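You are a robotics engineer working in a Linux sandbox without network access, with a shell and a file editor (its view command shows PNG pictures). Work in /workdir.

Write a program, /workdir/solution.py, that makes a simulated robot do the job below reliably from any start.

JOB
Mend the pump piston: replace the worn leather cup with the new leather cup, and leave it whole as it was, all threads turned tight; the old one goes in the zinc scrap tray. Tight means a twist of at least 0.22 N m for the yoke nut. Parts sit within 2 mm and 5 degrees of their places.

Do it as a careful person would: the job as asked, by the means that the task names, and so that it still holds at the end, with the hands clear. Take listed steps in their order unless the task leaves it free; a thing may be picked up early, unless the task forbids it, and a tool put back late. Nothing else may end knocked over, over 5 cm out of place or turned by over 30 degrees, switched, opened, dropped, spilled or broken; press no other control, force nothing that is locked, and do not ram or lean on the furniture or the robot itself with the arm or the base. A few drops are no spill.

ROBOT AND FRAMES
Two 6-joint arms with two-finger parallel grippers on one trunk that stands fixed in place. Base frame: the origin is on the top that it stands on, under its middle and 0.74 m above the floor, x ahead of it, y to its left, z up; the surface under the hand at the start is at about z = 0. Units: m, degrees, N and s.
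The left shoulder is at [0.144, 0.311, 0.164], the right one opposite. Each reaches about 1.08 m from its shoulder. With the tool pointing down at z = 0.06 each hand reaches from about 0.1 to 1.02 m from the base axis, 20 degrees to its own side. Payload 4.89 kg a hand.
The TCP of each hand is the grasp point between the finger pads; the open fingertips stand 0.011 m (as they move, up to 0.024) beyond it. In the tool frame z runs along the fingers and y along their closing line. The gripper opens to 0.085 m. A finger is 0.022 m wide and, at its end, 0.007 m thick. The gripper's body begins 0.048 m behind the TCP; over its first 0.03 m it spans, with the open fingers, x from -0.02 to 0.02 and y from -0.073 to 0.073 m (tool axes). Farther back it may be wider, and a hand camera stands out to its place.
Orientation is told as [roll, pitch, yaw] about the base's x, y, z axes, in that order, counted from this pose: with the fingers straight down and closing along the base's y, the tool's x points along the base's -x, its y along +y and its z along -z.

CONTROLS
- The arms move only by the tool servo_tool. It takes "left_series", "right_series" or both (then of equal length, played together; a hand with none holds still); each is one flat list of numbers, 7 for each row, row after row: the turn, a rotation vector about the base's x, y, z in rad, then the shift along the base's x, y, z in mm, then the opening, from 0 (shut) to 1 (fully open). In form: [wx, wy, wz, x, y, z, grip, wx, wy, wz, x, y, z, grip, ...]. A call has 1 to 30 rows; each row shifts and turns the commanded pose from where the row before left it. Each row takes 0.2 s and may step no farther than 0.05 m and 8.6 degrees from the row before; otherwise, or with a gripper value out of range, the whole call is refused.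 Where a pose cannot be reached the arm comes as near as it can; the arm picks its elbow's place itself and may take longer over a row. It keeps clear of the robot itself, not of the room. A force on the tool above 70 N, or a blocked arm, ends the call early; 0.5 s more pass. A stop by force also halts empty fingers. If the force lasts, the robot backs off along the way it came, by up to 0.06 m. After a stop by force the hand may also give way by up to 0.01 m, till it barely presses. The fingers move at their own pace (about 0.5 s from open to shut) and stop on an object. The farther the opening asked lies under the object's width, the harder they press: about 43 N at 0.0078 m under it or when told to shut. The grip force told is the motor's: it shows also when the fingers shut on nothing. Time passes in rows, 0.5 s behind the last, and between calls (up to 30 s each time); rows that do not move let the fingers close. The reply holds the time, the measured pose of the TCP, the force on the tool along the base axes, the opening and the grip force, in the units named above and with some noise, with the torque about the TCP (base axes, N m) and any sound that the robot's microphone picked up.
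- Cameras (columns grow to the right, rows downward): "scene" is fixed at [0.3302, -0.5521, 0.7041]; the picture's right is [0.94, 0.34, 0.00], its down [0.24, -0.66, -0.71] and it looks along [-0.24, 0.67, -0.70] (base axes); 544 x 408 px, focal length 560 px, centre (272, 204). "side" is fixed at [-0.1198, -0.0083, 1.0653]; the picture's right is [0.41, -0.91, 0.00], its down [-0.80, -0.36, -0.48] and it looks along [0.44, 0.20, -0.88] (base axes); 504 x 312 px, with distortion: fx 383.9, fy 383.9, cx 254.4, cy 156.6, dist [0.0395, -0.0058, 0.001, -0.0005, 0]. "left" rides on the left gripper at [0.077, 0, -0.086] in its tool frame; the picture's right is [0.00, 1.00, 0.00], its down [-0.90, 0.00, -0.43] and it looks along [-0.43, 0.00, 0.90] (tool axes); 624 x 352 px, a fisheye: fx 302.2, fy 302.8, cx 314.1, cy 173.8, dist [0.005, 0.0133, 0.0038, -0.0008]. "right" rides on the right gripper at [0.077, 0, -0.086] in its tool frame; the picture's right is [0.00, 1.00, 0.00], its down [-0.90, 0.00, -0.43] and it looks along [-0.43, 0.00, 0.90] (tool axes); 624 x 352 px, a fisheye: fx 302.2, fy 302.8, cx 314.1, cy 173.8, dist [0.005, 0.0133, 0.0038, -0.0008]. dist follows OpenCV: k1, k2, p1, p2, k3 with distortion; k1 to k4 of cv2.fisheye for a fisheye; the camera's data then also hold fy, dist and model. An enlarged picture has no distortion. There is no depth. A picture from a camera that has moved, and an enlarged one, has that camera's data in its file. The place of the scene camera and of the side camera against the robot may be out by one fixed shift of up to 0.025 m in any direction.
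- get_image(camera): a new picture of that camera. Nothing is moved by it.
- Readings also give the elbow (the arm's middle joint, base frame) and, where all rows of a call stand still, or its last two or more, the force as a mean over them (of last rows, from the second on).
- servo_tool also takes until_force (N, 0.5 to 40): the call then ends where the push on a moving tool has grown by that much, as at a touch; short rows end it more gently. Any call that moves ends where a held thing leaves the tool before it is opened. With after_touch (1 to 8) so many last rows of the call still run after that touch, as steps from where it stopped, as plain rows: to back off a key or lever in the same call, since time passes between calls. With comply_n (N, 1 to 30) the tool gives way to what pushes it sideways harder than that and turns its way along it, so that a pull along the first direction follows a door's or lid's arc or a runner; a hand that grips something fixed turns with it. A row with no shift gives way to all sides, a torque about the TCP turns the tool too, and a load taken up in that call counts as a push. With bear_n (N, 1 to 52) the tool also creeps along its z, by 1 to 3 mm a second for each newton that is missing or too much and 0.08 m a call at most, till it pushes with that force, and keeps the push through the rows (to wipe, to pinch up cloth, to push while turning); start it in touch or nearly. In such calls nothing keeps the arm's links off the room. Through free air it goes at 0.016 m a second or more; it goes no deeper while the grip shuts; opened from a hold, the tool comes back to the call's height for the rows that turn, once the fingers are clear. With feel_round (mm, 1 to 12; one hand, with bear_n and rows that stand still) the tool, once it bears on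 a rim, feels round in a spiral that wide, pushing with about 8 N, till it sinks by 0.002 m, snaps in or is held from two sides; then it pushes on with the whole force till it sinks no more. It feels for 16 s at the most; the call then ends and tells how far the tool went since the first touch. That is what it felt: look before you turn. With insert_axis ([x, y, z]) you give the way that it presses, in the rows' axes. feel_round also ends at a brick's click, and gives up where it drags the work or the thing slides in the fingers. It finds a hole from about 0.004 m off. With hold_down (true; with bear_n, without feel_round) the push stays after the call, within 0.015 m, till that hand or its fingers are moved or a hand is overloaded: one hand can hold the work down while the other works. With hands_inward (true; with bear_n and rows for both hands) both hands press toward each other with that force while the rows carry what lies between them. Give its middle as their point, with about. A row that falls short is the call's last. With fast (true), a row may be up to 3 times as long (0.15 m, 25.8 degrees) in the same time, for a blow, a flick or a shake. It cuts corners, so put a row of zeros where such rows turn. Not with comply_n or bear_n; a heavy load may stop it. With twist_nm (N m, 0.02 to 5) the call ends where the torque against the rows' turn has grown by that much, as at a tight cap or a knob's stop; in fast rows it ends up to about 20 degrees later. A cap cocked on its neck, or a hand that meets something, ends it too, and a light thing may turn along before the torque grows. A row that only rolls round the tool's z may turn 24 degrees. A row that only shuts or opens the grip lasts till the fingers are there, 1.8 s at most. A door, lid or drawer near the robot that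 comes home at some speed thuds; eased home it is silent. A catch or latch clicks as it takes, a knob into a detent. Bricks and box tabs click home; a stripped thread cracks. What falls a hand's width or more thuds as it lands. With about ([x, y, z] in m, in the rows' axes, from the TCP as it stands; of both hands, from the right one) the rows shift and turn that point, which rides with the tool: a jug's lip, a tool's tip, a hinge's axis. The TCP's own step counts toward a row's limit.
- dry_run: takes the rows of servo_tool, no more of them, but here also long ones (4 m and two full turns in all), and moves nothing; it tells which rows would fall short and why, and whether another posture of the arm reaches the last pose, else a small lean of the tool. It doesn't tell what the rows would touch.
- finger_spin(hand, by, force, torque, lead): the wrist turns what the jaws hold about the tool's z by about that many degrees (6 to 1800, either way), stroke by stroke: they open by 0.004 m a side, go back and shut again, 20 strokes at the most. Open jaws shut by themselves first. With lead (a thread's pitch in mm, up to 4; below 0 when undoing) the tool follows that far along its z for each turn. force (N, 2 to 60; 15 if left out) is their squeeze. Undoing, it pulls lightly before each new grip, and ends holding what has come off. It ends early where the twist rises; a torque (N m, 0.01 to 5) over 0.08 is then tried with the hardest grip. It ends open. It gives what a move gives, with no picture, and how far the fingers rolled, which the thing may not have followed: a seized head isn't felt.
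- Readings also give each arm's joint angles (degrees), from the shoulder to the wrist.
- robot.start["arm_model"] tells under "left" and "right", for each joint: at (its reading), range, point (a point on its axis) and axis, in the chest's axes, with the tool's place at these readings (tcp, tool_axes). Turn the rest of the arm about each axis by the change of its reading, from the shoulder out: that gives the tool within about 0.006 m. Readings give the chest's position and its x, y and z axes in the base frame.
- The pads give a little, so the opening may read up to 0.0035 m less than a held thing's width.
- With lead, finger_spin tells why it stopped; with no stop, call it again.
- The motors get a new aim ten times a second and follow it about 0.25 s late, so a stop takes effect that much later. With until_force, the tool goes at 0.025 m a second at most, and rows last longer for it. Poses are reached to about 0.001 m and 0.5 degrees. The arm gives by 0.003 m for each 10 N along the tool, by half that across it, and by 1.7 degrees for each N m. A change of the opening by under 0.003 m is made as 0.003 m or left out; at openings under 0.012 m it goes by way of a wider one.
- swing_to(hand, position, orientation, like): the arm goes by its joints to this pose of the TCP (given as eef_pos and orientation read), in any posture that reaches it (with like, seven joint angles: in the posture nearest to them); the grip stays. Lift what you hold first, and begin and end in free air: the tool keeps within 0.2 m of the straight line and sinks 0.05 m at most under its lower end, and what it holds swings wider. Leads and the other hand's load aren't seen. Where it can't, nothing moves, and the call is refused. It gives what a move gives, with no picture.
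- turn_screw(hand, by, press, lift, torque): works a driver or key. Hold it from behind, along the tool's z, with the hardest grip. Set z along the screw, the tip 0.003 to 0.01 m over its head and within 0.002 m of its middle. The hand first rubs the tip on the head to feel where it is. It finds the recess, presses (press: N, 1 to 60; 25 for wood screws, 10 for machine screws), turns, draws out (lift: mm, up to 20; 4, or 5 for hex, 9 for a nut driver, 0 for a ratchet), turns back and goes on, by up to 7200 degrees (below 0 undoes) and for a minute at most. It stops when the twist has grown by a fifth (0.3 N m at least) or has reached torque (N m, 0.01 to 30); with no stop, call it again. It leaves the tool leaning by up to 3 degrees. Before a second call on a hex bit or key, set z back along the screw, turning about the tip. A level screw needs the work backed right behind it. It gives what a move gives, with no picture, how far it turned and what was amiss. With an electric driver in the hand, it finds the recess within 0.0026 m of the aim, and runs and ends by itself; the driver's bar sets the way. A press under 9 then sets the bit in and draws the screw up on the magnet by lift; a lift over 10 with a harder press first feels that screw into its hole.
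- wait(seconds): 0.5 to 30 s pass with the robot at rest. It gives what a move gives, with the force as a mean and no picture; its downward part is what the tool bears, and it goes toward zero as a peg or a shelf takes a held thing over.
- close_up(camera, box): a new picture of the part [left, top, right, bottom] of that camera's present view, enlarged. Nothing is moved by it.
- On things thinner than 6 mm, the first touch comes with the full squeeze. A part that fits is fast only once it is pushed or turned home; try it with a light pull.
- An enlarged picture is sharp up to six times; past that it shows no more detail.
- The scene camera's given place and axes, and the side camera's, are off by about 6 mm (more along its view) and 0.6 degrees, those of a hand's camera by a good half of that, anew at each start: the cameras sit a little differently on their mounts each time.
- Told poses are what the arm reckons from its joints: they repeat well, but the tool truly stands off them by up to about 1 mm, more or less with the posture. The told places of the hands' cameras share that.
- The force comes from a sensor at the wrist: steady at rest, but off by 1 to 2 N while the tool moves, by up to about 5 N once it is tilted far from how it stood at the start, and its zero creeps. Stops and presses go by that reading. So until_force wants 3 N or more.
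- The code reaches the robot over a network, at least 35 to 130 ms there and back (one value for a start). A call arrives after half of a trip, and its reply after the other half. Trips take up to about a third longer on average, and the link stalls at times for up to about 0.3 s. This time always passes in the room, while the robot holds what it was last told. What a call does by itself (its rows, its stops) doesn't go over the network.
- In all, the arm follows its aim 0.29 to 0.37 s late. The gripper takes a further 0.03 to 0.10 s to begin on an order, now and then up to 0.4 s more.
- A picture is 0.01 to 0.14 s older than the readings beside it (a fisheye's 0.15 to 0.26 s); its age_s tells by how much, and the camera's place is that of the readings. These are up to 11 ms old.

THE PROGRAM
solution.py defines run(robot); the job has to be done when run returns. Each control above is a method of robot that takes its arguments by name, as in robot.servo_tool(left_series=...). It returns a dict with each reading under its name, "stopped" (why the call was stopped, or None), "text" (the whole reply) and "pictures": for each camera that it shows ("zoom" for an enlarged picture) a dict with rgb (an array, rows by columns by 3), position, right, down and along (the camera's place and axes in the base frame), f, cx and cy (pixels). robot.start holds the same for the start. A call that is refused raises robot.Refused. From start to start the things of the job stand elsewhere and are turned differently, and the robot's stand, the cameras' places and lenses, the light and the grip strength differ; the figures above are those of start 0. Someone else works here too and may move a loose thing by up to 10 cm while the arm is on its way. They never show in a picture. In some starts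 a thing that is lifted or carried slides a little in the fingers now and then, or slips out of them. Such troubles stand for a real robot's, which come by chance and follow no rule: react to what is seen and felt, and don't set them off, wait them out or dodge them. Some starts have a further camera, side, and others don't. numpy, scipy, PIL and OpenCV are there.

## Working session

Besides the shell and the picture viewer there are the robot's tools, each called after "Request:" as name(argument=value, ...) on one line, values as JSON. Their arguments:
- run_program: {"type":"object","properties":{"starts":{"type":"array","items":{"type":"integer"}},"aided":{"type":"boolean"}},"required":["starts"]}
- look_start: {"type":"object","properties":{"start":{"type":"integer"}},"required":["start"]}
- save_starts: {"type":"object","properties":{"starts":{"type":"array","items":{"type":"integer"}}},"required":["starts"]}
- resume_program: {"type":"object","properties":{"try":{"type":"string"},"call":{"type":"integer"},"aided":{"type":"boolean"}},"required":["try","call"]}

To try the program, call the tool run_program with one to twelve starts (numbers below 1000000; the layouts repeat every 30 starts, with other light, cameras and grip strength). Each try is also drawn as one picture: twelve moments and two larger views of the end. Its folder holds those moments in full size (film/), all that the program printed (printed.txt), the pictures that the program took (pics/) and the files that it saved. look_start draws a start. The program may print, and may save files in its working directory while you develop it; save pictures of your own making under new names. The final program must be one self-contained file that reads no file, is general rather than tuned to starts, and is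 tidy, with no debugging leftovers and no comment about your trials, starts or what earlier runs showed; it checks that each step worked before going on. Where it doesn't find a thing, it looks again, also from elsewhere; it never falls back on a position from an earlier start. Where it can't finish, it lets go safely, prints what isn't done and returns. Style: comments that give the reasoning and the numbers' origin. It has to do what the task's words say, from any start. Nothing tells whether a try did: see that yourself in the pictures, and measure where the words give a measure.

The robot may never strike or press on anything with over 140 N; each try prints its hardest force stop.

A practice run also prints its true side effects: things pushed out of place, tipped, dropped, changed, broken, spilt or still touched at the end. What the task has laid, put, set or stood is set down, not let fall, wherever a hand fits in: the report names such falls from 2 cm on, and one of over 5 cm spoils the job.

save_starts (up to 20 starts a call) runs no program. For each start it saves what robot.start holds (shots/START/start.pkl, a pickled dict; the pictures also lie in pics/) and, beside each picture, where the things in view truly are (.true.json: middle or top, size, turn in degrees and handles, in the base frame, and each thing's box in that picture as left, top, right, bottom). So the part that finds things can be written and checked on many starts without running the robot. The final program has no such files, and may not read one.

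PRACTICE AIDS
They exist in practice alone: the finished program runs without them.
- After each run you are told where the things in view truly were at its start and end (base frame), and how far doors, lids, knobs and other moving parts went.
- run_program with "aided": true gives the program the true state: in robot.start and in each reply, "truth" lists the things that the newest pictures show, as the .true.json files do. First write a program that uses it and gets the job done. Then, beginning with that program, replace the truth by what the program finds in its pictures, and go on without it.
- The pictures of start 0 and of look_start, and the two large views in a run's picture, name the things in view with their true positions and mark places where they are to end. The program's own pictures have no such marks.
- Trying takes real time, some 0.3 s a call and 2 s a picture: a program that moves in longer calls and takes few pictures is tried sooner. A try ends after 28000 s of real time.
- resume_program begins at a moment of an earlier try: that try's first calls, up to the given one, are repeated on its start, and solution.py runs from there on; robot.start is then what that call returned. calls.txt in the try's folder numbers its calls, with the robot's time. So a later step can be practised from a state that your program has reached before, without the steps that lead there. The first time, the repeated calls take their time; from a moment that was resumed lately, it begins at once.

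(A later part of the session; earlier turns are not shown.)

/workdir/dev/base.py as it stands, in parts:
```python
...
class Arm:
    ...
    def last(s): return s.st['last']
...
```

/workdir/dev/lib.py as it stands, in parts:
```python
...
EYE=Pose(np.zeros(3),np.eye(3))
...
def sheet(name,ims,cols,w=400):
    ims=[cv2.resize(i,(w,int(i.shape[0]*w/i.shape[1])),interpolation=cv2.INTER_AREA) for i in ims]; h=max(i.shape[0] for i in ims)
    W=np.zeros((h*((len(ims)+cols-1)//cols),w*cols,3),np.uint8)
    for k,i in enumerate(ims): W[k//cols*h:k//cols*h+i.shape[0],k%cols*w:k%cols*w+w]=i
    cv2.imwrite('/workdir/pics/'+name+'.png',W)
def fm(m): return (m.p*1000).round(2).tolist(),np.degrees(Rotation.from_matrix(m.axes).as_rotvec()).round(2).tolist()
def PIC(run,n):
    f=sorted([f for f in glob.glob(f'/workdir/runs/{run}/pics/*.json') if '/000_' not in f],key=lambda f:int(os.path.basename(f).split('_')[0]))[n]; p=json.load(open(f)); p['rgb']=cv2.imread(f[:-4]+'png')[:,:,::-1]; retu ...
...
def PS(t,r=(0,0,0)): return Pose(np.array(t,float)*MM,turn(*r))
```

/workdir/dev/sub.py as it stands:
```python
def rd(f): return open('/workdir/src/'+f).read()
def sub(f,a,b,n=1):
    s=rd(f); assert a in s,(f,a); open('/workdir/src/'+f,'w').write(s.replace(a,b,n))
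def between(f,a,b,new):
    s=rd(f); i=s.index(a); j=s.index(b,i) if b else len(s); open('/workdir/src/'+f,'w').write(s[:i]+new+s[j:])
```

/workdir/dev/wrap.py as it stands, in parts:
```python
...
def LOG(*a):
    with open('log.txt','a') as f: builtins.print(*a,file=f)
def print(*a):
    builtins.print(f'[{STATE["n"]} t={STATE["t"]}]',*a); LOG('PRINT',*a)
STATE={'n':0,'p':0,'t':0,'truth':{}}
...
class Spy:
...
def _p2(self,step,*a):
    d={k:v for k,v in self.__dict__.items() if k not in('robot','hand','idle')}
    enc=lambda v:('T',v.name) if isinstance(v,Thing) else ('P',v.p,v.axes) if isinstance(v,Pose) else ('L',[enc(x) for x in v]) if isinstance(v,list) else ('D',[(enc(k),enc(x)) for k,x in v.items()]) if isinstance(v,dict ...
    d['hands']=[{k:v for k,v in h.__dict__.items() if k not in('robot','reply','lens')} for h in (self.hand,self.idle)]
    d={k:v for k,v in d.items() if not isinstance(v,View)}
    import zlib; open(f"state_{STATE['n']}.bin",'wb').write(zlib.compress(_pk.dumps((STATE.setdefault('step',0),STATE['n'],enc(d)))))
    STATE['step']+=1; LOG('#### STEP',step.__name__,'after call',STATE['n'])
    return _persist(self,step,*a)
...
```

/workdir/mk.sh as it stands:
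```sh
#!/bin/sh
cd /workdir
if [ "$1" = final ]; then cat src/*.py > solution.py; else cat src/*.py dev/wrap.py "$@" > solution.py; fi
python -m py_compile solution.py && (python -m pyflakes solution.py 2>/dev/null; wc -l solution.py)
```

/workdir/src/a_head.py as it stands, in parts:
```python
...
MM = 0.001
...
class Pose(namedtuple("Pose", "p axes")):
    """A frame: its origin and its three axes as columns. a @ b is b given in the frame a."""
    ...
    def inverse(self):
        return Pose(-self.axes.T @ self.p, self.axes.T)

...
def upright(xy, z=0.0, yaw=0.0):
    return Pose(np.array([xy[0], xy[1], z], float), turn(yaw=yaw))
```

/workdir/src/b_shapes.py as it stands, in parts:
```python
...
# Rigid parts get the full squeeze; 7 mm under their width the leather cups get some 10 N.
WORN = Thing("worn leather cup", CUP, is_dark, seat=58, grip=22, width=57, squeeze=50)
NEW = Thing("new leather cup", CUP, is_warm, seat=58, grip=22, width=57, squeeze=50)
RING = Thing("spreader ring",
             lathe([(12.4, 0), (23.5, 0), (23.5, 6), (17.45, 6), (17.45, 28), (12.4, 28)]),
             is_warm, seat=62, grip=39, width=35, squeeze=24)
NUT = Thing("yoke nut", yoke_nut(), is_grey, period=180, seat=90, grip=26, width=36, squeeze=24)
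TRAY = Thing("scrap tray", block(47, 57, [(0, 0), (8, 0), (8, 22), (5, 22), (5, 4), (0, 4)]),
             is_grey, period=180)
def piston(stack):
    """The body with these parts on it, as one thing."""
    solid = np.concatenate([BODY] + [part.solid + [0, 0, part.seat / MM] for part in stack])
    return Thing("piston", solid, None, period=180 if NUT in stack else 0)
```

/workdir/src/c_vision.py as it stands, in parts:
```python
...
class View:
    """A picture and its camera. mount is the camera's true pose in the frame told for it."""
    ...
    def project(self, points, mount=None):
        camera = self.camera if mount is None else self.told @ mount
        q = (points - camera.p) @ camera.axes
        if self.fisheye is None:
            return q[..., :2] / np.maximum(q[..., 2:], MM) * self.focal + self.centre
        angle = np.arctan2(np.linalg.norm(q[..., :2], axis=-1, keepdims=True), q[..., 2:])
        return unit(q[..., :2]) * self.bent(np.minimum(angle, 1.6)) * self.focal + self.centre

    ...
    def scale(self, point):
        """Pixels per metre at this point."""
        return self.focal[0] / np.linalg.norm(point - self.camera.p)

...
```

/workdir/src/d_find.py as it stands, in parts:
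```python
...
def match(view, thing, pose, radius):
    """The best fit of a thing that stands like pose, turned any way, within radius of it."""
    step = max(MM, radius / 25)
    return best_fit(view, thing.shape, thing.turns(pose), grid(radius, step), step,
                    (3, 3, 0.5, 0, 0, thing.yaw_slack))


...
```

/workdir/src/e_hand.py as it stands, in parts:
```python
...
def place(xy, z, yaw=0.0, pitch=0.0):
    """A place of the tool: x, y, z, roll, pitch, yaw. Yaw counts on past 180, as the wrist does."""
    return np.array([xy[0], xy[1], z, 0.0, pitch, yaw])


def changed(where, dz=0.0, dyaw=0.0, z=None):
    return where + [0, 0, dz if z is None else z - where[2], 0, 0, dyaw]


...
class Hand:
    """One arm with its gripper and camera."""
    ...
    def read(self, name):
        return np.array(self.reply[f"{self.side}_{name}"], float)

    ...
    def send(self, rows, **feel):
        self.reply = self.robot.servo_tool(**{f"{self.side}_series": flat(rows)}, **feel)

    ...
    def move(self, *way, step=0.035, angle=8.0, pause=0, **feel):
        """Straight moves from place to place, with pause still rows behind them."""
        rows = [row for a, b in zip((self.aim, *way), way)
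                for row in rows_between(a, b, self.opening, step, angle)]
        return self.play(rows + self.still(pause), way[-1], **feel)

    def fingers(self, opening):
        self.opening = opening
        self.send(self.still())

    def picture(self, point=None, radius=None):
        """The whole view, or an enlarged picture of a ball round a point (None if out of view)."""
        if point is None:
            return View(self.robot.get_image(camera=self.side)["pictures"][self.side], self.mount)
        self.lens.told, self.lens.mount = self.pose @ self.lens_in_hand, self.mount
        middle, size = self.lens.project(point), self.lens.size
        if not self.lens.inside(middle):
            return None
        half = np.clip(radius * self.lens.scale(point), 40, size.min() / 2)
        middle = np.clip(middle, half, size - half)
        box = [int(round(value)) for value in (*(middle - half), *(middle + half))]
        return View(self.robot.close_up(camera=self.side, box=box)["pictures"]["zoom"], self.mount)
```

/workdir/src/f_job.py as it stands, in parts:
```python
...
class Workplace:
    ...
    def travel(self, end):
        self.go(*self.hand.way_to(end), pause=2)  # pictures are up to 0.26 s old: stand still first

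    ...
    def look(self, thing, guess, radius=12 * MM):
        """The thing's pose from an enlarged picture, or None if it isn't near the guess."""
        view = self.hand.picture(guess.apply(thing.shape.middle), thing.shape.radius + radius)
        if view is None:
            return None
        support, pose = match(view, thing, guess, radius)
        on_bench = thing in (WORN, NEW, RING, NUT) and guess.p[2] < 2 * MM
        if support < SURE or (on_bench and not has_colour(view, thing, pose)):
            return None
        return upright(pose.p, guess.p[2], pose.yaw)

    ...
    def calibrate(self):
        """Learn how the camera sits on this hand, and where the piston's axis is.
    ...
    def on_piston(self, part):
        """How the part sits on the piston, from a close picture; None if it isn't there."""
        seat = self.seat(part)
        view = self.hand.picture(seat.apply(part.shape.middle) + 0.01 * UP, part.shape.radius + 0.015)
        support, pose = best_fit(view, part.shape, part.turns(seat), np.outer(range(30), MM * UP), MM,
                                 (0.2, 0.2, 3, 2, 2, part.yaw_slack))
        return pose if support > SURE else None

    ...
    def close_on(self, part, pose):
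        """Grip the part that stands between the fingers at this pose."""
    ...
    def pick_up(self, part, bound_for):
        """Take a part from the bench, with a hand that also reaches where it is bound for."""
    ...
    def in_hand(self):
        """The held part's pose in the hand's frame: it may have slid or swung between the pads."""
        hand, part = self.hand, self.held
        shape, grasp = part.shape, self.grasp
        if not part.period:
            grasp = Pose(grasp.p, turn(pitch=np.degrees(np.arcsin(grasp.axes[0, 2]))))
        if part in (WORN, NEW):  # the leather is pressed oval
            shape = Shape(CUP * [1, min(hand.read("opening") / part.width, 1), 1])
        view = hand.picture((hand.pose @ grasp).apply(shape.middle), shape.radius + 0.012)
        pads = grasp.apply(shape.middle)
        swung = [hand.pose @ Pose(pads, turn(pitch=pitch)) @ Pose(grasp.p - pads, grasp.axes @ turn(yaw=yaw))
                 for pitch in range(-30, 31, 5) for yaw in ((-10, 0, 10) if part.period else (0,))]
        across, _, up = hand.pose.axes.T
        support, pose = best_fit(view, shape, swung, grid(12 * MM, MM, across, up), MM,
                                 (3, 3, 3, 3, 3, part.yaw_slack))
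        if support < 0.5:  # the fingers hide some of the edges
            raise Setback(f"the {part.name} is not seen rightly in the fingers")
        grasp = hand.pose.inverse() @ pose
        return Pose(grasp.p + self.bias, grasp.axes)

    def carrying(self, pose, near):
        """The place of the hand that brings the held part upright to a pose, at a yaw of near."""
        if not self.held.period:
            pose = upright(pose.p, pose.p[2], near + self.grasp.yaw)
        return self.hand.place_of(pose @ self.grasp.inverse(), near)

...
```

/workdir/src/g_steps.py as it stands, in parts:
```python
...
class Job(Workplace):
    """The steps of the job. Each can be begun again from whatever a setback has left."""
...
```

```bash
cd /workdir; cat > lg.sh <<'E'
#!/bin/sh
# lg.sh run from to
awk -v a=$2 -v b=$3 '$1+0==$1 && $1!="" {n=$1} n>=a && n<=b' /workdir/runs/$1/log.txt | sed "s/servo //; s/stopped in row/STOP/; s/ (right hand)//; s/ (left hand)//; s/the force on the tool changed by as much as was asked.*/force/; s/{'until_force': \([0-9]*\)}/u\1/; s/, /,/g; s/close_up//; s/leather //" | cut -c1-${4:-190}
E
chmod +x lg.sh; ./lg.sh 013_start6 76 167
```

```text
76 r t=155.2 8 [-1.0,0.3,0.8] g24 {'fast': True} -> [298.4,1.5,123.8] [0.2,-0.7,134.7] F [-12.5,9.6,0.2] T -0.06 35.6 33.4
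77 r t=156.5 3 [0.0,0.0,5.0] g24 u5 -> [298.4,1.5,123.8] [0.2,-0.7,135.0] F [-0.9,0.0,0.6] T 0.01 35.6 32.7 STOP 3: force
78 r t=157.7 1 [0.0,0.0,0.0] g47  -> [298.4,1.5,123.8] [0.2,-0.7,135.0] F [-0.1,-0.4,0.4] T -0.02 47.2 0.0
79 r t=160.2 8 [2.5,-1.9,0.5] g47 {'fast': True} -> [300.9,0.2,124.2] [0.2,0.0,-45.4] F [0.2,0.2,0.1] T 0.0 47.2 0.0
80 r t=161.4 1 [0.0,0.0,0.0] g24  -> [300.4,-0.3,124.4] [-0.1,0.0,-45.1] F [-2.9,-0.9,0.7] T 0.02 35.6 32.3
81 r t=163.8 8 [-0.0,-0.4,0.8] g24 {'fast': True} -> [300.1,-0.2,124.9] [0.0,-0.4,135.2] F [-3.9,1.9,0.4] T 0.0 35.6 32.4
82 r t=165.2 3 [0.0,0.0,5.0] g24 u5 -> [300.6,0.1,130.1] [-0.1,-0.2,135.0] F [0.3,0.4,-1.3] T -0.01 35.6 33.2
83 r t=166.3 1 [0.0,0.0,7.9] g24 u20 -> [300.7,0.3,137.9] [-0.1,-0.2,134.9] F [0.1,0.2,-1.5] T 0.0 35.6 32.4
## put_aside
84 dry right every row is in reach
## set_down  
85 r t=170.8 18 [-119.8,-0.6,-66.9] g24  -> [180.7,-0.8,71.6] [-0.1,0.3,57.3] F [0.0,0.3,-1.0] T 0.02 35.6 32.7
86 P11  right [226,142,426,342]
      TRUE yoke nut [0.18,-0.001,0.066] -25.0 0 [0.045,0.086]
    refine 0.81 [181.8,-1.0,43.3] [-0.8,1.3,63.8]
    refine 0.81 [181.8,-1.0,43.3] [-0.8,1.3,63.8]
    refine 0.80 [181.8,-1.0,43.3] [-0.8,1.4,63.9]
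    refine 0.81 [181.8,-1.0,43.3] [-0.7,1.3,63.7]
    refine 0.81 [181.8,-1.0,43.3] [-0.8,1.3,63.8]
    in_hand [0.6,-1.0,-28.3] [-0.7,0.9,6.5]
87 r t=173.8 2 [-0.9,-0.3,-37.1] g24 u5 -> [179.2,-1.3,34.5] [0.6,-0.9,56.8] F [0.1,0.0,-0.9] T 0.0 35.6 32.2
88 r t=175.4 4 [0.4,0.2,-9.1] g24 u4 -> [180.2,-0.9,26.2] [0.6,-0.8,56.8] F [-0.1,-0.4,0.7] T 0.0 35.6 32.1
89 r t=176.8 1 [0.0,0.0,0.0] g48  -> [180.3,-1.3,25.2] [1.3,-0.7,56.7] F [0.1,0.1,-0.1] T 0.0 48.0 0.1
90 r t=178.6 5 [0.0,0.0,60.0] g48  -> [180.3,-0.9,85.6] [1.3,-0.7,56.7] F [0.0,-0.1,-0.1] T -0.02 48.0 0.1
91 P12  right [248,105,388,245]
      TRUE yoke nut [0.18,-0.001,0.02] -26.0 0 [0.0,0.04]
    refine 0.85 [181.0,-1.8,0.0] [0.0,0.0,63.7]
    refine 0.85 [181.0,-1.8,0.0] [0.0,0.0,63.8]
    refine 0.85 [181.0,-1.8,0.0] [0.0,0.0,63.6]
    refine 0.85 [181.0,-1.8,0.1] [0.0,0.0,63.7]
    refine 0.85 [181.0,-1.8,0.1] [0.0,0.0,63.7]
    has_colour yoke nut True [-0.06 -0.31]
#### STEP take_off after call 91
## lift_off spreader ring 
92 r t=182.4 11 [120.7,0.5,55.3] g55  -> [300.5,-0.2,140.9] [-0.1,-0.2,56.8] F [0.2,-0.2,0.3] T 0.0 55.2 0.1
## on_piston spreader ring
93 P13  right [241,103,403,264]
    refine 0.83 [300.9,-0.4,61.8] [0.2,-0.1,-0.1]
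94 r t=185.1 2 [0.2,-0.1,-40.1] g55 u6 -> [300.8,-0.8,100.5] [-0.1,-0.3,56.8] F [-0.1,0.3,0.5] T 0.01 55.2 0.2
95 r t=186.3 1 [0.0,0.0,0.0] g24  -> [300.4,-0.6,100.5] [0.3,0.1,56.8] F [-1.9,1.2,0.7] T 0.01 34.8 32.5
96 r t=189.1 2 [0.0,0.0,50.4] g24 u20 -> [300.9,-0.9,150.7] [0.3,0.1,56.8] F [0.2,0.2,-1.8] T -0.01 34.8 33.1
## put_aside
97 dry right every row is in reach
## set_down  
98 r t=192.1 10 [120.0,0.4,-66.8] g24  -> [421.3,-0.3,83.7] [-0.3,0.2,56.3] F [0.1,0.1,-1.2] T 0.02 34.8 33.2
99 P14  right [235,127,414,306]
      TRUE spreader ring [0.422,0.0,0.059] -88.0 1 [0.044,0.073]
    refine 0.75 [422.8,-0.7,44.6] [-0.2,0.1,56.3]
    refine 0.75 [422.8,-0.7,44.6] [-0.2,0.1,56.3]
    refine 0.40 [423.4,2.4,34.7] [1.0,4.3,56.4]
    in_hand [0.6,-1.3,-39.1] [0.1,-0.1,0.0]
100 r t=194.9 2 [-1.6,0.2,-38.7] g24 u5 -> [419.2,-0.1,44.6] [0.0,0.1,56.0] F [0.1,0.0,-0.6] T 0.0 34.8 33.0
101 r t=196.3 3 [0.2,-0.0,-8.7] g24 u4 -> [420.0,0.3,39.2] [0.0,0.1,56.0] F [0.5,0.0,0.9] T 0.0 34.8 32.6 STOP 3: force
102 r t=197.3 1 [0.0,0.0,0.0] g24  -> [420.0,0.3,39.2] [0.0,0.1,56.0] F [0.3,0.6,0.6] T 0.02 34.8 32.6
103 r t=198.5 1 [0.0,0.0,0.0] g47  -> [420.0,0.2,39.2] [0.0,0.1,56.0] F [0.0,-0.2,0.3] T 0.02 47.2 0.1
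104 r t=200.3 5 [0.0,0.0,48.0] g47  -> [419.5,-0.2,87.1] [0.0,0.1,56.0] F [0.0,-0.1,-0.2] T -0.02 47.2 0.0
105 P15  right [251,104,387,239]
      TRUE spreader ring [0.42,0.0,0.014] -88.0 0 [0.0,0.028]
    refine 0.87 [421.3,-0.1,0.1] [0.0,0.0,56.0]
    has_colour spreader ring True [ 1.4  -0.59]
#### STEP g after call 105
## scrap_worn_cup
106 dry right every row is in reach
## lift_off worn cup 
107 r t=203.7 11 [-118.8,-0.4,32.9] g77  -> [301.0,-0.5,120.0] [0.1,-0.1,59.9] F [0.2,0.3,0.4] T 0.01 77.2 0.0
## on_piston worn cup
108 P16  right [232,103,414,285]
    refine 0.80 [301.0,-0.5,58.0] [-0.0,-0.0,-0.1]
109 r t=206.4 2 [-0.1,0.0,-40.0] g77 u6 -> [300.6,-0.5,80.1] [0.1,0.0,59.9] F [0.0,0.0,0.3] T 0.01 77.2 0.0
110 r t=208.0 1 [0.0,0.0,0.0] g50  -> [300.4,-0.5,80.2] [0.1,-0.1,59.9] F [0.1,0.0,0.5] T -0.01 56.0 17.1
111 r t=210.9 2 [0.0,0.0,53.9] g50 u20 -> [301.3,-0.8,134.4] [0.1,-0.1,59.9] F [0.1,-0.1,-0.6] T -0.01 56.0 16.6
112 dry right every row is in reach
113 r t=214.4 13 [-1.8,-246.8,45.8] g50  -> [298.9,-246.8,179.8] [-0.1,0.0,60.0] F [0.4,0.5,-0.2] T 0.0 56.0 17.1
114 P17 get_image right 
      TRUE worn cup [0.299,-0.247,0.166] -89.0 0 [0.158,0.175]
    refine 0.52 [303.5,-253.1,-0.5] [0.0,0.0,-0.1]
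    refine 0.47 [303.7,-256.8,0.0] [0.0,0.0,-8.0]
    refine 0.44 [303.6,-256.0,0.0] [0.0,0.0,7.6]
    refine 0.53 [303.5,-253.1,-0.9] [0.0,0.0,-0.1]
    refine 0.53 [302.6,-251.9,-0.5] [0.0,0.0,-3.0]
## set_down  
115 r t=217.4 6 [4.5,-6.1,-108.9] g50  -> [303.6,-253.1,71.0] [-0.1,0.0,60.0] F [0.0,0.3,0.3] T 0.0 56.0 16.3
116 P18  right [223,129,427,333]
      TRUE worn cup [0.304,-0.253,0.057] -89.0 0 [0.049,0.066]
    refine 0.75 [304.3,-254.2,50.2] [-0.2,0.8,60.0]
    refine 0.75 [304.3,-254.1,50.1] [-0.2,0.8,60.0]
    refine 0.49 [305.5,-251.9,46.9] [-0.1,-6.9,60.0]
    in_hand [-0.6,-1.1,-20.9] [-0.1,0.8,0.0]
117 r t=220.2 2 [-0.8,0.7,-40.1] g50 u5 -> [302.3,-252.6,31.3] [0.1,-0.7,60.0] F [0.1,0.3,0.1] T 0.01 56.0 16.3
118 r t=221.8 4 [0.3,0.1,-9.2] g50 u4 -> [303.8,-252.2,25.9] [0.0,-0.7,60.0] F [0.1,0.1,0.7] T 0.01 56.0 16.7 STOP 4: force
119 r t=222.8 1 [0.0,0.0,0.0] g50  -> [303.8,-252.2,25.9] [0.1,-0.7,60.0] F [-0.1,0.3,0.0] T 0.01 56.0 16.8
120 r t=224.0 1 [0.0,0.0,0.0] g69  -> [303.8,-252.2,25.9] [0.1,-0.7,60.0] F [0.1,-0.2,0.3] T 0.02 68.8 0.0
121 r t=225.6 4 [0.0,0.0,37.0] g69  -> [303.3,-252.2,63.0] [0.1,-0.7,60.0] F [-0.3,-0.1,-0.1] T 0.0 69.2 0.0
122 P19  right [238,105,401,268]
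      TRUE worn cup [0.304,-0.252,0.013] -89.0 0 [0.004,0.021]
    refine 0.89 [304.6,-252.5,4.2] [0.0,0.0,60.0]
#### STEP g after call 122
## put_on new cup
## pick_up new cup 
123 dry right every row is in reach
124 r t=231.4 23 [-98.5,424.5,6.0] g77  -> [204.7,172.9,69.2] [0.0,-0.1,60.3] F [0.1,-0.2,0.2] T 0.0 77.2 0.0
125 P20  right [239,96,404,261]
    refine 0.89 [206.7,168.8,-0.1] [0.0,0.0,0.0]
    has_colour new cup True [ 0.76 -0.35]
126 r t=234.8 4 [1.8,-3.8,-47.1] g77 u6 -> [205.7,169.4,22.1] [0.0,-0.1,60.3] F [0.1,0.2,0.6] T 0.0 77.2 0.1
127 P21  right [213,121,432,340]
    refine 0.86 [206.7,168.9,-0.3] [0.0,0.0,0.0]
    has_colour new cup True [ 0.76 -0.48]
128 r t=236.5 3 [0.6,-0.2,-0.1] g77 u4 -> [207.0,168.5,21.9] [0.0,-0.1,59.8] F [0.0,-0.2,0.5] T 0.0 77.2 0.1
129 r t=237.7 1 [0.0,0.0,0.0] g50  -> [207.0,168.6,22.7] [0.0,-0.1,59.8] F [0.2,0.3,2.1] T -0.01 53.2 8.4
130 P22  right [224,128,427,332]
      TRUE new cup [0.207,0.169,0.009] -109.0 0 [0.0,0.017]
    refine 0.81 [207.3,166.9,1.5] [0.0,1.1,59.8]
    refine 0.81 [207.3,166.9,1.4] [0.1,1.0,59.8]
    refine 0.81 [207.2,166.8,1.5] [0.1,1.2,59.8]
    in_hand [-1.4,-1.1,-21.2] [0.0,1.2,0.0]
131 r t=239.6 3 [0.0,0.0,30.0] g50  -> [206.2,168.8,52.2] [0.0,-0.1,59.8] F [0.0,0.3,-0.7] T -0.01 53.2 8.1
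## line_up new cup 
132 r t=242.9 13 [94.4,-169.2,96.9] g50  -> [301.2,-0.6,149.4] [0.0,-0.1,59.8] F [-0.1,0.0,-0.1] T 0.0 52.8 8.3
133 P23  right [224,128,427,332]
      TRUE new cup [0.301,-0.001,0.144] -109.0 3 [0.134,0.154]
    refine 0.78 [300.3,-2.6,137.3] [3.0,1.2,59.8]
    refine 0.57 [300.6,-1.9,136.8] [1.3,2.4,59.9]
    refine 0.78 [300.3,-2.6,137.3] [3.0,1.1,59.7]
    in_hand [-0.7,0.9,-13.5] [3.0,1.3,0.0]
PRINT Setback: the new cup has slid too far in the fingers.
## back_off
134 r t=245.4 1 [0.0,0.0,30.8] g50 u15 -> [301.1,-0.6,180.2] [0.0,-0.1,59.8] F [0.2,0.1,-0.6] T -0.02 52.8 7.7
## put_aside
135 dry right every row is in reach
## set_down  
136 r t=248.8 12 [99.8,-99.9,-113.1] g50  -> [400.6,-100.7,66.7] [-0.2,0.1,27.5] F [0.0,0.3,0.0] T 0.01 52.8 7.6
137 P24  right [220,134,437,351]
      TRUE new cup [0.4,-0.101,0.061] -141.0 3 [0.051,0.071]
    refine 0.51 [401.0,-100.0,52.5] [1.4,0.6,27.5]
    refine 0.49 [401.7,-99.3,51.6] [1.2,-0.2,27.5]
    refine 0.53 [400.0,-101.0,54.1] [1.0,2.9,27.6]
    in_hand [0.9,1.2,-14.1] [1.2,2.8,0.1]
138 r t=252.4 2 [-0.8,-1.3,-46.8] g50 u5 -> [400.4,-101.6,21.5] [-1.1,-2.8,27.1] F [-0.1,-0.2,0.7] T 0.01 52.8 8.2 STOP 2: force
139 r t=253.5 1 [0.0,0.0,0.0] g50  -> [400.4,-101.6,21.5] [-1.2,-2.8,27.1] F [0.0,0.2,0.3] T -0.01 52.8 7.7
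PRINT Setback: the hand was stopped on its way.
## back_off
140 r t=260.6 5 [0.0,0.0,158.5] g50 u15 -> [399.8,-101.7,179.6] [-1.2,-2.8,27.1] F [0.1,0.0,-0.7] T 0.0 52.8 7.8
## put_aside
141 dry right every row is in reach
## set_down  
142 r t=262.7 6 [0.8,1.2,-112.8] g50  -> [401.1,-100.3,66.8] [0.0,0.0,27.4] F [-0.1,0.1,0.3] T 0.01 52.8 8.4
143 P25  right [222,138,436,352]
      TRUE new cup [0.401,-0.1,0.061] -141.0 3 [0.051,0.072]
    refine 0.51 [401.5,-99.7,52.8] [1.6,0.5,27.4]
    refine 0.48 [401.8,-99.5,52.6] [0.9,1.0,27.4]
    refine 0.37 [403.8,-98.6,49.6] [-2.1,-5.5,27.6]
    in_hand [2.1,1.5,-15.5] [1.6,0.5,-0.0]
144 r t=265.8 2 [-1.6,-2.0,-45.4] g50 u5 -> [399.2,-102.2,21.9] [-1.6,-0.2,27.4] F [0.1,-0.2,0.1] T -0.01 52.8 7.9
145 r t=266.9 4 [0.1,-0.1,-9.2] g50 u4 -> [399.5,-102.2,21.3] [-1.5,-0.2,27.5] F [0.2,-0.1,0.6] T -0.01 52.8 7.4 STOP 3: force
146 r t=267.9 1 [0.0,0.0,0.0] g50  -> [399.5,-102.2,21.3] [-1.6,-0.2,27.4] F [0.3,-0.2,0.5] T -0.01 52.8 7.8
147 r t=269.1 1 [0.0,0.0,0.0] g69  -> [399.5,-102.2,21.3] [-1.6,-0.2,27.4] F [0.3,-0.2,0.2] T 0.0 69.2 0.1
148 r t=270.6 4 [0.0,0.0,37.0] g69  -> [399.2,-102.0,58.1] [-1.6,-0.2,27.4] F [0.4,-0.1,0.1] T -0.01 69.6 0.1
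149 P26  right [246,111,408,274]
      TRUE new cup [0.399,-0.1,0.009] -141.0 0 [0.0,0.017]
    refine 0.88 [400.3,-101.1,0.1] [0.0,0.0,27.4]
    has_colour new cup True [ 0.8  -0.36]
## put_on new cup
## pick_up new cup 
150 dry right every row is in reach
151 r t=272.4 3 [1.0,1.0,10.8] g77  -> [399.9,-101.2,68.8] [0.0,-0.5,27.4] F [0.0,0.1,-0.6] T -0.02 77.5 0.0
152 P27  right [239,96,405,262]
    refine 0.90 [400.3,-100.9,0.1] [0.0,0.0,27.4]
    has_colour new cup True [ 0.79 -0.32]
153 r t=275.8 4 [0.3,0.2,-46.9] g77 u6 -> [400.4,-101.0,22.1] [0.0,0.0,27.4] F [-0.2,-0.1,0.0] T 0.0 77.2 0.1
154 P28  right [216,121,435,340]
    refine 0.87 [400.2,-100.9,-0.2] [0.0,0.0,27.4]
    has_colour new cup True [ 0.82 -0.37]
155 r t=277.5 3 [-0.2,0.1,-0.1] g77 u4 -> [400.4,-101.0,22.1] [0.0,0.0,27.4] F [0.1,0.0,0.3] T -0.01 77.2 0.1
156 r t=278.7 1 [0.0,0.0,0.0] g50  -> [400.4,-100.7,22.7] [0.0,0.0,27.4] F [0.1,-0.2,0.9] T 0.01 53.2 8.6
157 P29  right [223,127,427,331]
      TRUE new cup [0.4,-0.101,0.009] -141.0 0 [0.0,0.017]
    refine 0.83 [399.5,-102.5,1.6] [0.1,1.0,27.4]
    refine 0.83 [399.5,-102.4,1.5] [0.1,0.9,27.4]
    refine 0.43 [401.8,-100.8,-2.1] [1.3,-7.2,27.2]
    in_hand [-1.6,-1.1,-21.1] [0.1,1.0,0.0]
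158 r t=280.5 3 [0.0,0.0,30.0] g50  -> [400.3,-101.1,52.0] [0.0,0.0,27.4] F [0.2,-0.1,-0.4] T -0.01 52.8 8.8
## line_up new cup 
159 r t=283.7 12 [-99.4,100.6,97.0] g50  -> [300.5,-0.7,148.4] [0.0,0.0,27.4] F [0.3,-0.3,0.1] T 0.02 52.8 8.3
160 P30  right [223,127,427,331]
      TRUE new cup [0.3,-0.001,0.137] -141.0 3 [0.127,0.147]
    refine 0.73 [299.6,-3.1,130.5] [-2.3,1.4,27.4]
    refine 0.73 [299.7,-3.0,130.4] [-2.3,1.3,27.5]
    refine 0.39 [302.3,-0.9,126.3] [-1.6,-5.1,27.6]
    in_hand [-0.4,-0.6,-19.6] [-2.3,1.3,0.1]
161 r t=285.8 4 [0.3,-0.0,-23.1] g50  -> [301.3,-0.6,126.0] [2.3,-1.1,27.4] F [-0.1,0.1,-0.2] T 0.02 52.8 8.3
162 r t=287.2 1 [-0.2,-0.0,-17.3] g50 u5 -> [301.2,-0.6,108.7] [2.3,-1.1,27.4] F [0.0,0.1,0.0] T 0.01 52.8 8.5
163 r t=288.2 1 [0.0,0.0,0.0] g54  -> [301.2,-0.5,108.7] [2.3,-1.1,27.4] F [0.1,0.0,-0.1] T 0.01 52.8 8.8
164 r t=289.7 11 [-0.1,-0.0,-32.6] g54 u4 -> [301.5,-0.9,103.5] [2.4,-1.1,27.4] F [-0.1,0.2,-0.2] T -0.01 55.2 0.0 STOP 4: force
165 r t=307.7 3 [0.0,0.0,0.0] g54 {'bear_n': 8,'feel_round': 3} -> [302.9,0.7,92.6] [2.2,-1.3,27.4] F [0.3,-4.9,6.4] T 0.06 55.2 3.7 the right tool went since the first touch: [0.0013,0.0009
PRINT Setback: the new cup does not go over the boss.
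## back_off
166 r t=308.8 3 [0.0,0.0,87.4] g54 u15 -> [302.6,0.7,103.6] [2.2,-1.3,27.3] F [-0.1,0.1,-0.3] T -0.02 54.0 0.0 STOP 1: the held thing left the tool; the commanded pose is now the measured on
167 r t=309.8 1 [0.0,0.0,0.0] g54  -> [302.7,0.7,103.8] [2.2,-1.2,27.3] F [0.2,-0.2,-0.5] T -0.02 54.0 0.0
PRINT Setback: the new cup has left the fingers.
## back_off
```

```bash
cd /workdir && cat >> dev/lib.py <<'E'
import re,ast
def HANDS(run):
    """hand pose at each picture, from the log"""
    out=[];last={}
    for l in open(f'/workdir/runs/{run}/log.txt'):
        m=re.match(r'\d+ (?:servo|finge) (\w) .*-> (\[.*?\]) (\[.*?\]) F .* T \S+ (\S+)',l)
        if m: last[m[1]]=(PS(ast.literal_eval(m[2]),ast.literal_eval(m[3])),float(m[4])*MM)
        m=re.match(r'\d+ P\d+ \S+ (\w)',l)
        if m: out.append(last.get(m[1]))
    return out
E
cat > dev/t6.py <<'E'
exec(open('/workdir/dev/lib.py').read())
H=HANDS('013_start6')
for i in list(range(5,31)):
    v=View(PIC('013_start6',i),EYE); h=H[i][0]; print(i,round(h.yaw),fm(h.inverse()@v.told))
E
python dev/t6.py; grep -n "mount" runs/013_start6/log.txt; grep "^165 " runs/013_start6/log.txt; ./lg.sh 013_start6 11 21 | grep -v " 0\.[67]"
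```

```text
5 135 ([-77.99, -0.37, 86.94], [113.1, 113.22, 25.64])
6 135 ([-77.51, -0.18, 86.96], [113.1, 113.22, 25.49])
7 45 ([-76.24, -0.86, 87.17], [113.05, 113.31, 25.57])
8 -44 ([-75.95, 0.35, 86.87], [113.12, 113.21, 25.65])
9 -45 ([-75.95, 0.4, 87.17], [113.13, 113.21, 25.68])
10 1 ([-76.04, -0.15, 86.74], [113.09, 113.13, 25.65])
11 57 ([-76.8, -0.8, 86.6], [113.08, 113.15, 25.62])
12 57 ([-76.98, -1.07, 86.99], [112.99, 113.24, 25.61])
13 57 ([-76.76, -1.1, 86.97], [113.05, 113.22, 25.7])
14 56 ([-76.6, -1.22, 87.23], [113.08, 113.23, 25.61])
15 56 ([-76.42, -1.02, 86.87], [113.09, 113.19, 25.63])
16 60 ([-76.5, -0.82, 87.04], [113.06, 113.23, 25.55])
17 60 ([-76.74, -1.04, 87.1], [113.1, 113.18, 25.63])
18 60 ([-76.61, -0.85, 87.1], [113.06, 113.2, 25.63])
19 60 ([-76.71, -0.75, 87.35], [113.11, 113.18, 25.48])
20 60 ([-76.75, -0.81, 86.83], [113.06, 113.2, 25.59])
21 60 ([-76.87, -0.99, 86.83], [113.06, 113.18, 25.61])
22 60 ([-76.78, -0.81, 87.03], [113.04, 113.18, 25.58])
23 60 ([-76.78, -0.81, 86.93], [113.1, 113.18, 25.6])
24 28 ([-76.33, -0.89, 87.16], [113.06, 113.25, 25.63])
25 27 ([-76.14, -0.86, 87.1], [113.03, 113.25, 25.57])
26 27 ([-76.38, -1.08, 86.87], [113.01, 113.24, 25.69])
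27 27 ([-76.0, -0.76, 87.07], [113.04, 113.27, 25.58])
28 27 ([-76.18, -0.72, 86.9], [113.08, 113.26, 25.65])
29 27 ([-76.32, -0.99, 87.1], [113.05, 113.26, 25.63])
30 27 ([-76.0, -0.82, 87.2], [113.06, 113.24, 25.62])
67:    refine 0.86 [300.9, -0.4, -0.0] [0.0, 0.0, 1.5] mount [-4.5, 2.1, 2.2] [0.1, 0.1, 0.1]
165 servo r t=307.7 3 [0.0, 0.0, 0.0] g54 {'bear_n': 8, 'feel_round': 3} -> [302.9, 0.7, 92.6] [2.2, -1.3, 27.4] F [0.3, -4.9, 6.4] T 0.06 55.2 3.7 the right tool went since the first touch: [0.0013, 0.0009, -0.0019]
11 r t=31.9 28 [-61.0,83.8,-169.9] g85  -> [299.6,3.9,209.9] [0.0,-0.1,135.4] F [0.1,0.0,0.0] T 0.0 85.3 0.1
12 r t=33.3 3 [-0.3,-0.3,0.1] g85  -> [299.6,3.8,210.0] [0.0,-0.1,135.4] F [0.5,0.4,0.2] T 0.0 85.3 0.0
13 P5  right [240,69,390,220]
    refine 0.83 [299.5,-4.9,0.2] [0.0,0.0,1.4]
    refine 0.82 [299.5,-4.9,0.4] [0.0,0.0,1.4]
    refine 0.80 [299.5,-4.9,0.4] [0.0,0.0,1.3]
14 r t=36.6 4 [-0.3,-0.2,-50.0] g85  -> [299.2,3.2,160.1] [-0.1,0.1,135.4] F [0.5,0.1,0.3] T 0.0 85.3 0.1
15 P6  right [219,80,409,270]
    refine 0.84 [299.4,-5.0,0.4] [0.0,0.0,1.2]
    refine 0.80 [299.4,-5.1,0.6] [0.0,0.0,-2.4]
    refine 0.85 [299.4,-5.1,0.8] [0.0,0.0,1.3]
16 r t=42.0 14 [-0.1,0.1,-0.1] g85  -> [299.4,3.3,159.9] [0.0,0.1,45.1] F [-0.1,0.2,0.4] T 0.01 85.3 0.0
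17 P7  right [220,79,410,269]
    refine 0.86 [296.3,1.1,0.4] [0.0,0.0,-0.3]
    refine 0.84 [296.3,1.1,0.6] [0.0,0.0,-0.3]
    refine 0.84 [296.3,1.1,0.6] [0.0,0.0,0.4]
18 r t=47.3 14 [-0.2,0.1,0.1] g85  -> [299.5,3.4,159.8] [-0.1,0.1,-44.3] F [0.1,-0.2,0.0] T 0.0 85.3 0.0
19 P8  right [219,79,409,269]
    refine 0.86 [302.2,4.3,0.5] [0.0,0.0,1.2]
    refine 0.84 [302.1,4.3,0.9] [0.0,0.0,1.7]
20 r t=50.7 4 [-0.2,0.0,50.1] g85  -> [299.4,3.2,210.4] [0.1,0.1,-44.6] F [0.1,-0.2,-0.2] T -0.02 85.3 0.1
21 P9  right [239,69,389,219]
    refine 0.81 [302.3,4.0,0.4] [0.0,0.0,-1.5]
    refine 0.81 [302.3,4.1,0.6] [0.0,0.0,-1.8]
    refine 0.84 [302.2,4.1,0.8] [0.0,0.0,-4.3]
    refine 0.86 [300.9,-0.4,-0.0] [0.0,0.0,1.5] mount [-4.5,2.1,2.2] [0.1,0.1,0.1]
#### STEP take_off after call 21
## lift_off yoke nut 
## unscrew
```

```bash
cd /workdir && cat > pv.py <<'E'
import sys
exec(open('/workdir/dev/lib.py').read())
run=sys.argv[1]; ids=[int(a) for a in sys.argv[4:]]; ims=[]
for i in ids:
    im=PIC(run,i)['rgb'][:,:,::-1].copy(); cv2.putText(im,f'P{i}',(5,30),0,1,(0,255,255),2); ims.append(im)
sheet('m1',ims,int(sys.argv[2]),int(sys.argv[3]))
E
python pv.py 013_start6 3 450 22 23 24 18 30 17
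```

```text
(no output)
```

View /workdir/pics/m1.png

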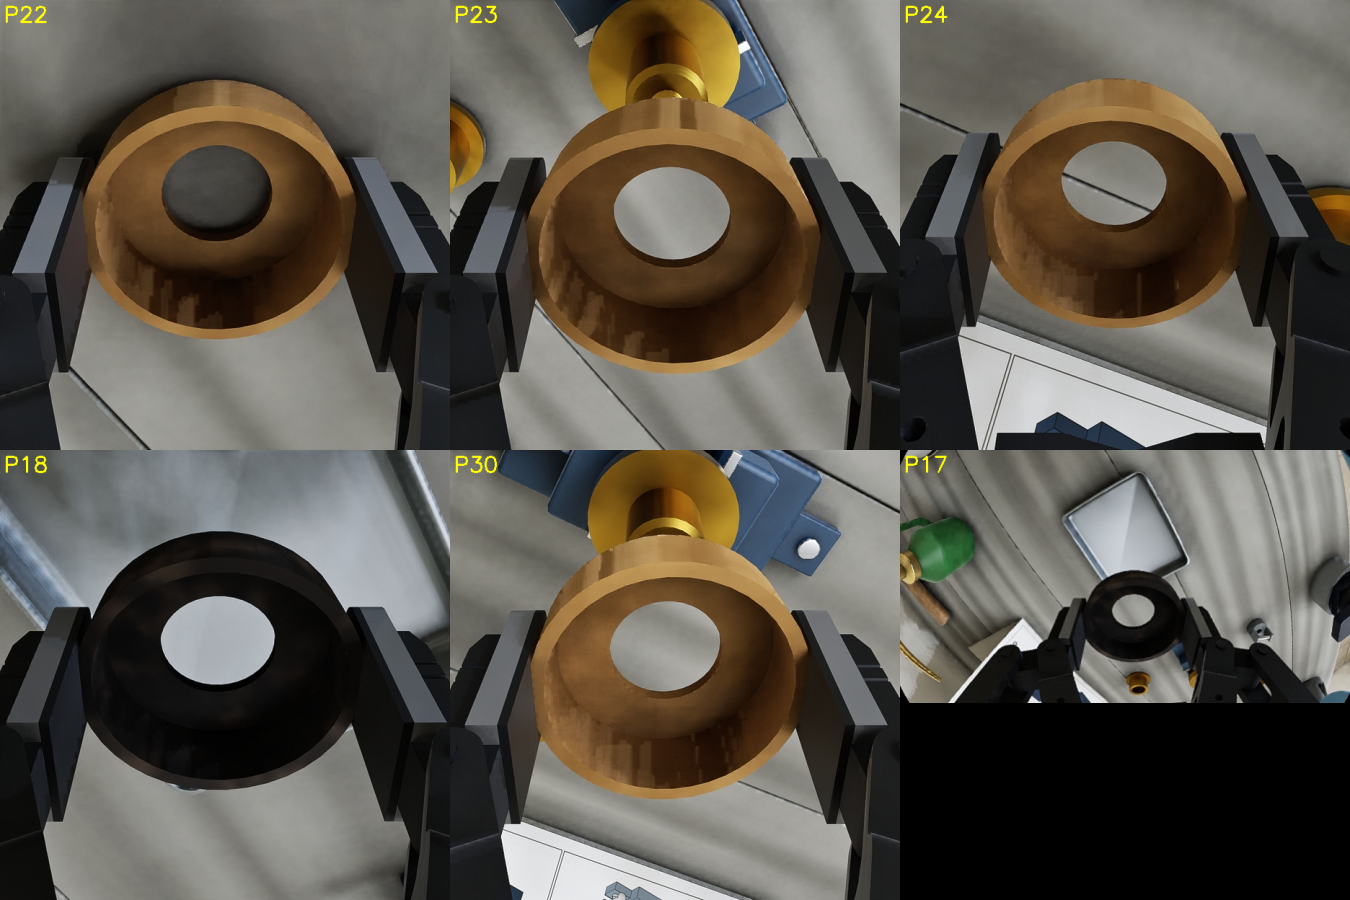

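```bash
cd /workdir && python - <<'E'
exec(open('dev/sub.py').read())
between('e_hand.py','    def picture(',None,'''    def picture(self, point=None, radius=None):
        """The whole view, or an enlarged picture of a ball round a point."""
        if point is None:
            self.reply = self.robot.get_image(camera=self.side)
        else:
            self.lens.told, self.lens.mount = self.pose @ self.lens_in_hand, self.mount
            half = np.clip(radius * self.lens.scale(point), 40, self.lens.size.min() / 2)
            middle = np.clip(self.lens.project(point), half, self.lens.size - half)
            box = [int(round(value)) for value in (*(middle - half), *(middle + half))]
            self.reply = self.robot.close_up(camera=self.side, box=box)
        view = View(self.reply["pictures"][self.side if point is None else "zoom"], self.mount)
        # The camera's told place strays from the told TCP by 1 mm; moves go by the TCP's.
        view.told = self.pose @ self.lens_in_hand
        return view

''')
sub('f_job.py','''        if view is None:
            return None
''','')
sub('f_job.py','min(hand.read("opening") / part.width, 1)','min(hand.read("opening") / part.width, 1)')
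sub('b_shapes.py','width=57','width=56',2)
E
cat > dev/resume.py <<'E'
import sys,base64
# usage: resume.py run call > snippet
b=base64.b64encode(open(f'/workdir/runs/{sys.argv[1]}/state_{sys.argv[2]}.bin','rb').read()).decode()
print(f'''
import base64,zlib
_STEP,_N,_D=_pk.loads(zlib.decompress(base64.b64decode("{b}")))
_T={{t.name:t for t in (WORN,NEW,RING,NUT,TRAY)}}
_dec=lambda v:_T[v[1]] if v[0]=='T' else Pose(v[1],v[2]) if v[0]=='P' else [_dec(x) for x in v[1]] if v[0]=='L' else {{_dec(k):_dec(x) for k,x in v[1]}} if v[0]=='D' else v[1]
_init=Job.__init__
def _i2(self,robot):
    _init(self,robot); d=_dec(_D); hs=d.pop('hands'); self.__dict__.update(d); STATE['n']=_N
    if hs[0]['side']=='left': self.hand,self.idle=self.idle,self.hand
    self.hand.__dict__.update(hs[0]); self.idle.__dict__.update(hs[1])
Job.__init__=_i2
def _p3(self,step,*a):
    if STATE.setdefault('step',0)<_STEP: STATE['step']+=1; return
    return _p2(self,step,*a)
Job.persist=_p3
_si=Spy.__init__
def _s2(s,r):
    _si(s,r); s.start=dict(r.start); s.start['pictures']={{c:r.get_image(camera=c)['pictures'][c] for c in('left','right')}}
    s.start.setdefault('arm_model',{{'left':{{'point':[[0.06,0.42,0]]}},'right':{{'point':[[0.06,-0.42,0]]}}}})
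Spy.__init__=_s2
_N+=2
''')
E
python dev/resume.py 013_start6 122 > dev/r.py
cat > dev/x1.py <<'E'
def _run(robot):
    j=Job(robot); h=j.hand
    j.calibrate()
    # arm accuracy
    h.move(place(h.axis,0.19,60))
    for k in range(5): h.send([[0,0,0,0,0,-3,1]])
    for d in ((.5,0),(.5,0),(-.5,0),(-.5,0),(0,.3),(0,-.3)): h.send([[0,0,0,*d,-1,1]])
    for k in range(2): h.send([[0,0,0,0,0,3,1]])
    h.aim=h.measured
    NEW.squeeze=0.054
    Hand.holding=property(lambda s:True)
    j.pick_up(NEW,j.piston.p)
    for off,sq in (((0,0),.054),((.7,0),.054),((0,.7),.054),((0,0),.052),((0,0),.050)):
        LOG('#### TRIAL',off,sq)
        j.travel(place(h.axis,0.149,0)); j.grasp=j.in_hand()
        home=j.carrying(upright(h.axis,NEW.seat,0),0); home[:2]+=np.array(off)*MM; LOG('home',home)
        h.move(changed(home,dz=0.048),step=0.01); h.move(changed(home,dz=0.034),step=0.005); h.move(changed(home,dz=0.030))
        h.move(changed(home,dz=-0.0015),until_force=6,step=0.003)
        try: j.in_hand()
        except Setback: pass
        h.fingers(0.07); j.held=None; h.move(place(h.axis,0.11,0),pause=2); p=j.on_piston(NEW)
        h.move(place(p.p,p.p[2]+NEW.grip,0),until_force=6); NEW.squeeze=sq; j.close_on(NEW,p); j.bias=np.zeros(3); j.bias=j.grasp.p-j.in_hand().p
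        h.move(place(h.axis,0.135,0),until_force=10)
E
./mk.sh dev/r.py dev/x1.py
```

```text
1264 solution.py
```

Request:
resume_program(try="013_start6", call=122, aided=true)

```text
start 6: the program crashed; ended at 233 s after 6 calls; force stops 0; side effects: none; picture: runs/014_start6/film.png
truly, at the start (base frame, m): new leather cup middle [0.206, 0.169, 0.009], turned -110.0 degrees; spreader ring middle [0.3, 0.0, 0.076], turned -90.0 degrees; yoke nut middle [0.3, 0.0, 0.11], turned -90.0 degrees; worn leather cup middle [0.3, 0.0, 0.067], turned -90.0 degrees; scrap top [0.3, -0.25, 0.004], turned -90.0 degrees; tool box lid middle [0.619, 0.45, 0.167], turned to -0.0 degrees (shut 0.0, open 105.0); oil can middle [0.52, -0.36, 0.093], turned -75.0 degrees; leaflet middle [0.613, -0.013, 0.133], turned -91.0 degrees; tool box middle [0.62, 0.45, 0.062], turned -92.0 degrees; pipe wrench middle [0.43, 0.47, 0.015], turned -84.0 degrees; zinc scrap tray middle [0.3, -0.25, 0.011], turned -90.0 degrees; wood varnish tin middle [0.46, -0.57, 0.059], turned -90.0 degrees
truly, at the end (base frame, m): new leather cup middle [0.206, 0.169, 0.009], turned -110.0 degrees; spreader ring middle [0.42, 0.0, 0.014], turned -88.0 degrees; yoke nut middle [0.18, -0.001, 0.02], turned -26.0 degrees; worn leather cup middle [0.304, -0.252, 0.013], turned -89.0 degrees; scrap top [0.3, -0.25, 0.004], turned -90.0 degrees; zinc scrap tray middle [0.3, -0.25, 0.011], turned -90.0 degrees; leaflet middle [0.613, -0.013, 0.133], turned -91.0 degrees
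truly, parts that move: tool box lid turns from 0 (shut) to 105 (open) degrees: -0 at the start, -0 to -0 on the way, -0 at the end
cpu 0 robot 232.9
Traceback (most recent call last):
  File "solution.py", line 1207, in run
    try: _run(Spy(robot))
         ~~~~^^^^^^^^^^^^
  File "solution.py", line 1244, in _run
    j.calibrate()
    ~~~~~~~~~~~^^
  File "solution.py", line 1193, in g
    r=f(*a,**k)
  File "solution.py", line 795, in calibrate
    views.append(hand.picture(self.piston.apply(whole.shape.middle), 0.055))
                 ~~~~~~~~~~~~^^^^^^^^^^^^^^^^^^^^^^^^^^^^^^^^^^^^^^^^^^^^^^
  File "solution.py", line 645, in picture
    view.told = self.pose @ self.lens_in_hand
                ^^^^^^^^^
  File "solution.py", line 554, in pose
    return frame(self.measured)
                 ^^^^^^^^^^^^^
  File "solution.py", line 548, in measured
    joints, (roll, pitch, yaw) = self.read("joint angles"), self.read("orientation")
                                 ~~~~~~~~~^^^^^^^^^^^^^^^^
  File "solution.py", line 544, in read
    return np.array(self.reply[f"{self.side}_{name}"], float)
                    ~~~~~~~~~~^^^^^^^^^^^^^^^^^^^^^^^
KeyError: 'right_joint angles'
```

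```bash
cd /workdir && python - <<'E'
exec(open('dev/sub.py').read())
sub('e_hand.py','self.reply = self.robot.get_image(camera=self.side)','picture = self.robot.get_image(camera=self.side)["pictures"][self.side]')
sub('e_hand.py','self.reply = self.robot.close_up(camera=self.side, box=box)','picture = self.robot.close_up(camera=self.side, box=box)["pictures"]["zoom"]')
sub('e_hand.py','View(self.reply["pictures"][self.side if point is None else "zoom"], self.mount)','View(picture, self.mount)')
E
./mk.sh dev/r.py dev/x1.py
```

```text
1264 solution.py
```

Request:
resume_program(try="013_start6", call=122, aided=true)

```text
start 6: the program crashed; ended at 245 s after 14 calls; force stops 0; side effects: none; picture: runs/015_start6/film.png
truly, at the start (base frame, m): new leather cup middle [0.206, 0.169, 0.009], turned -110.0 degrees; spreader ring middle [0.3, 0.0, 0.076], turned -90.0 degrees; yoke nut middle [0.3, 0.0, 0.11], turned -90.0 degrees; worn leather cup middle [0.3, 0.0, 0.067], turned -90.0 degrees; scrap top [0.3, -0.25, 0.004], turned -90.0 degrees; tool box lid middle [0.619, 0.45, 0.167], turned to -0.0 degrees (shut 0.0, open 105.0); oil can middle [0.52, -0.36, 0.093], turned -75.0 degrees; leaflet middle [0.613, -0.013, 0.133], turned -91.0 degrees; tool box middle [0.62, 0.45, 0.062], turned -92.0 degrees; pipe wrench middle [0.43, 0.47, 0.015], turned -84.0 degrees; zinc scrap tray middle [0.3, -0.25, 0.011], turned -90.0 degrees; wood varnish tin middle [0.46, -0.57, 0.059], turned -90.0 degrees
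truly, at the end (base frame, m): new leather cup middle [0.206, 0.169, 0.009], turned -110.0 degrees; spreader ring middle [0.42, 0.0, 0.014], turned -88.0 degrees; yoke nut middle [0.18, -0.001, 0.02], turned -26.0 degrees; worn leather cup middle [0.304, -0.252, 0.013], turned -89.0 degrees; scrap top [0.3, -0.25, 0.004], turned -90.0 degrees; zinc scrap tray middle [0.3, -0.25, 0.011], turned -90.0 degrees; leaflet middle [0.613, -0.013, 0.133], turned -91.0 degrees
truly, parts that move: tool box lid turns from 0 (shut) to 105 (open) degrees: -0 at the start, -0 to -0 on the way, -0 at the end
cpu 1 robot 244.5
Traceback (most recent call last):
  File "solution.py", line 1207, in run
    try: _run(Spy(robot))
         ~~~~^^^^^^^^^^^^
  File "solution.py", line 1244, in _run
    j.calibrate()
    ~~~~~~~~~~~^^
  File "solution.py", line 1193, in g
    r=f(*a,**k)
  File "solution.py", line 804, in calibrate
    raise Setback("the pictures of the piston do not agree")
<run_path>.Setback: the pictures of the piston do not agree
```

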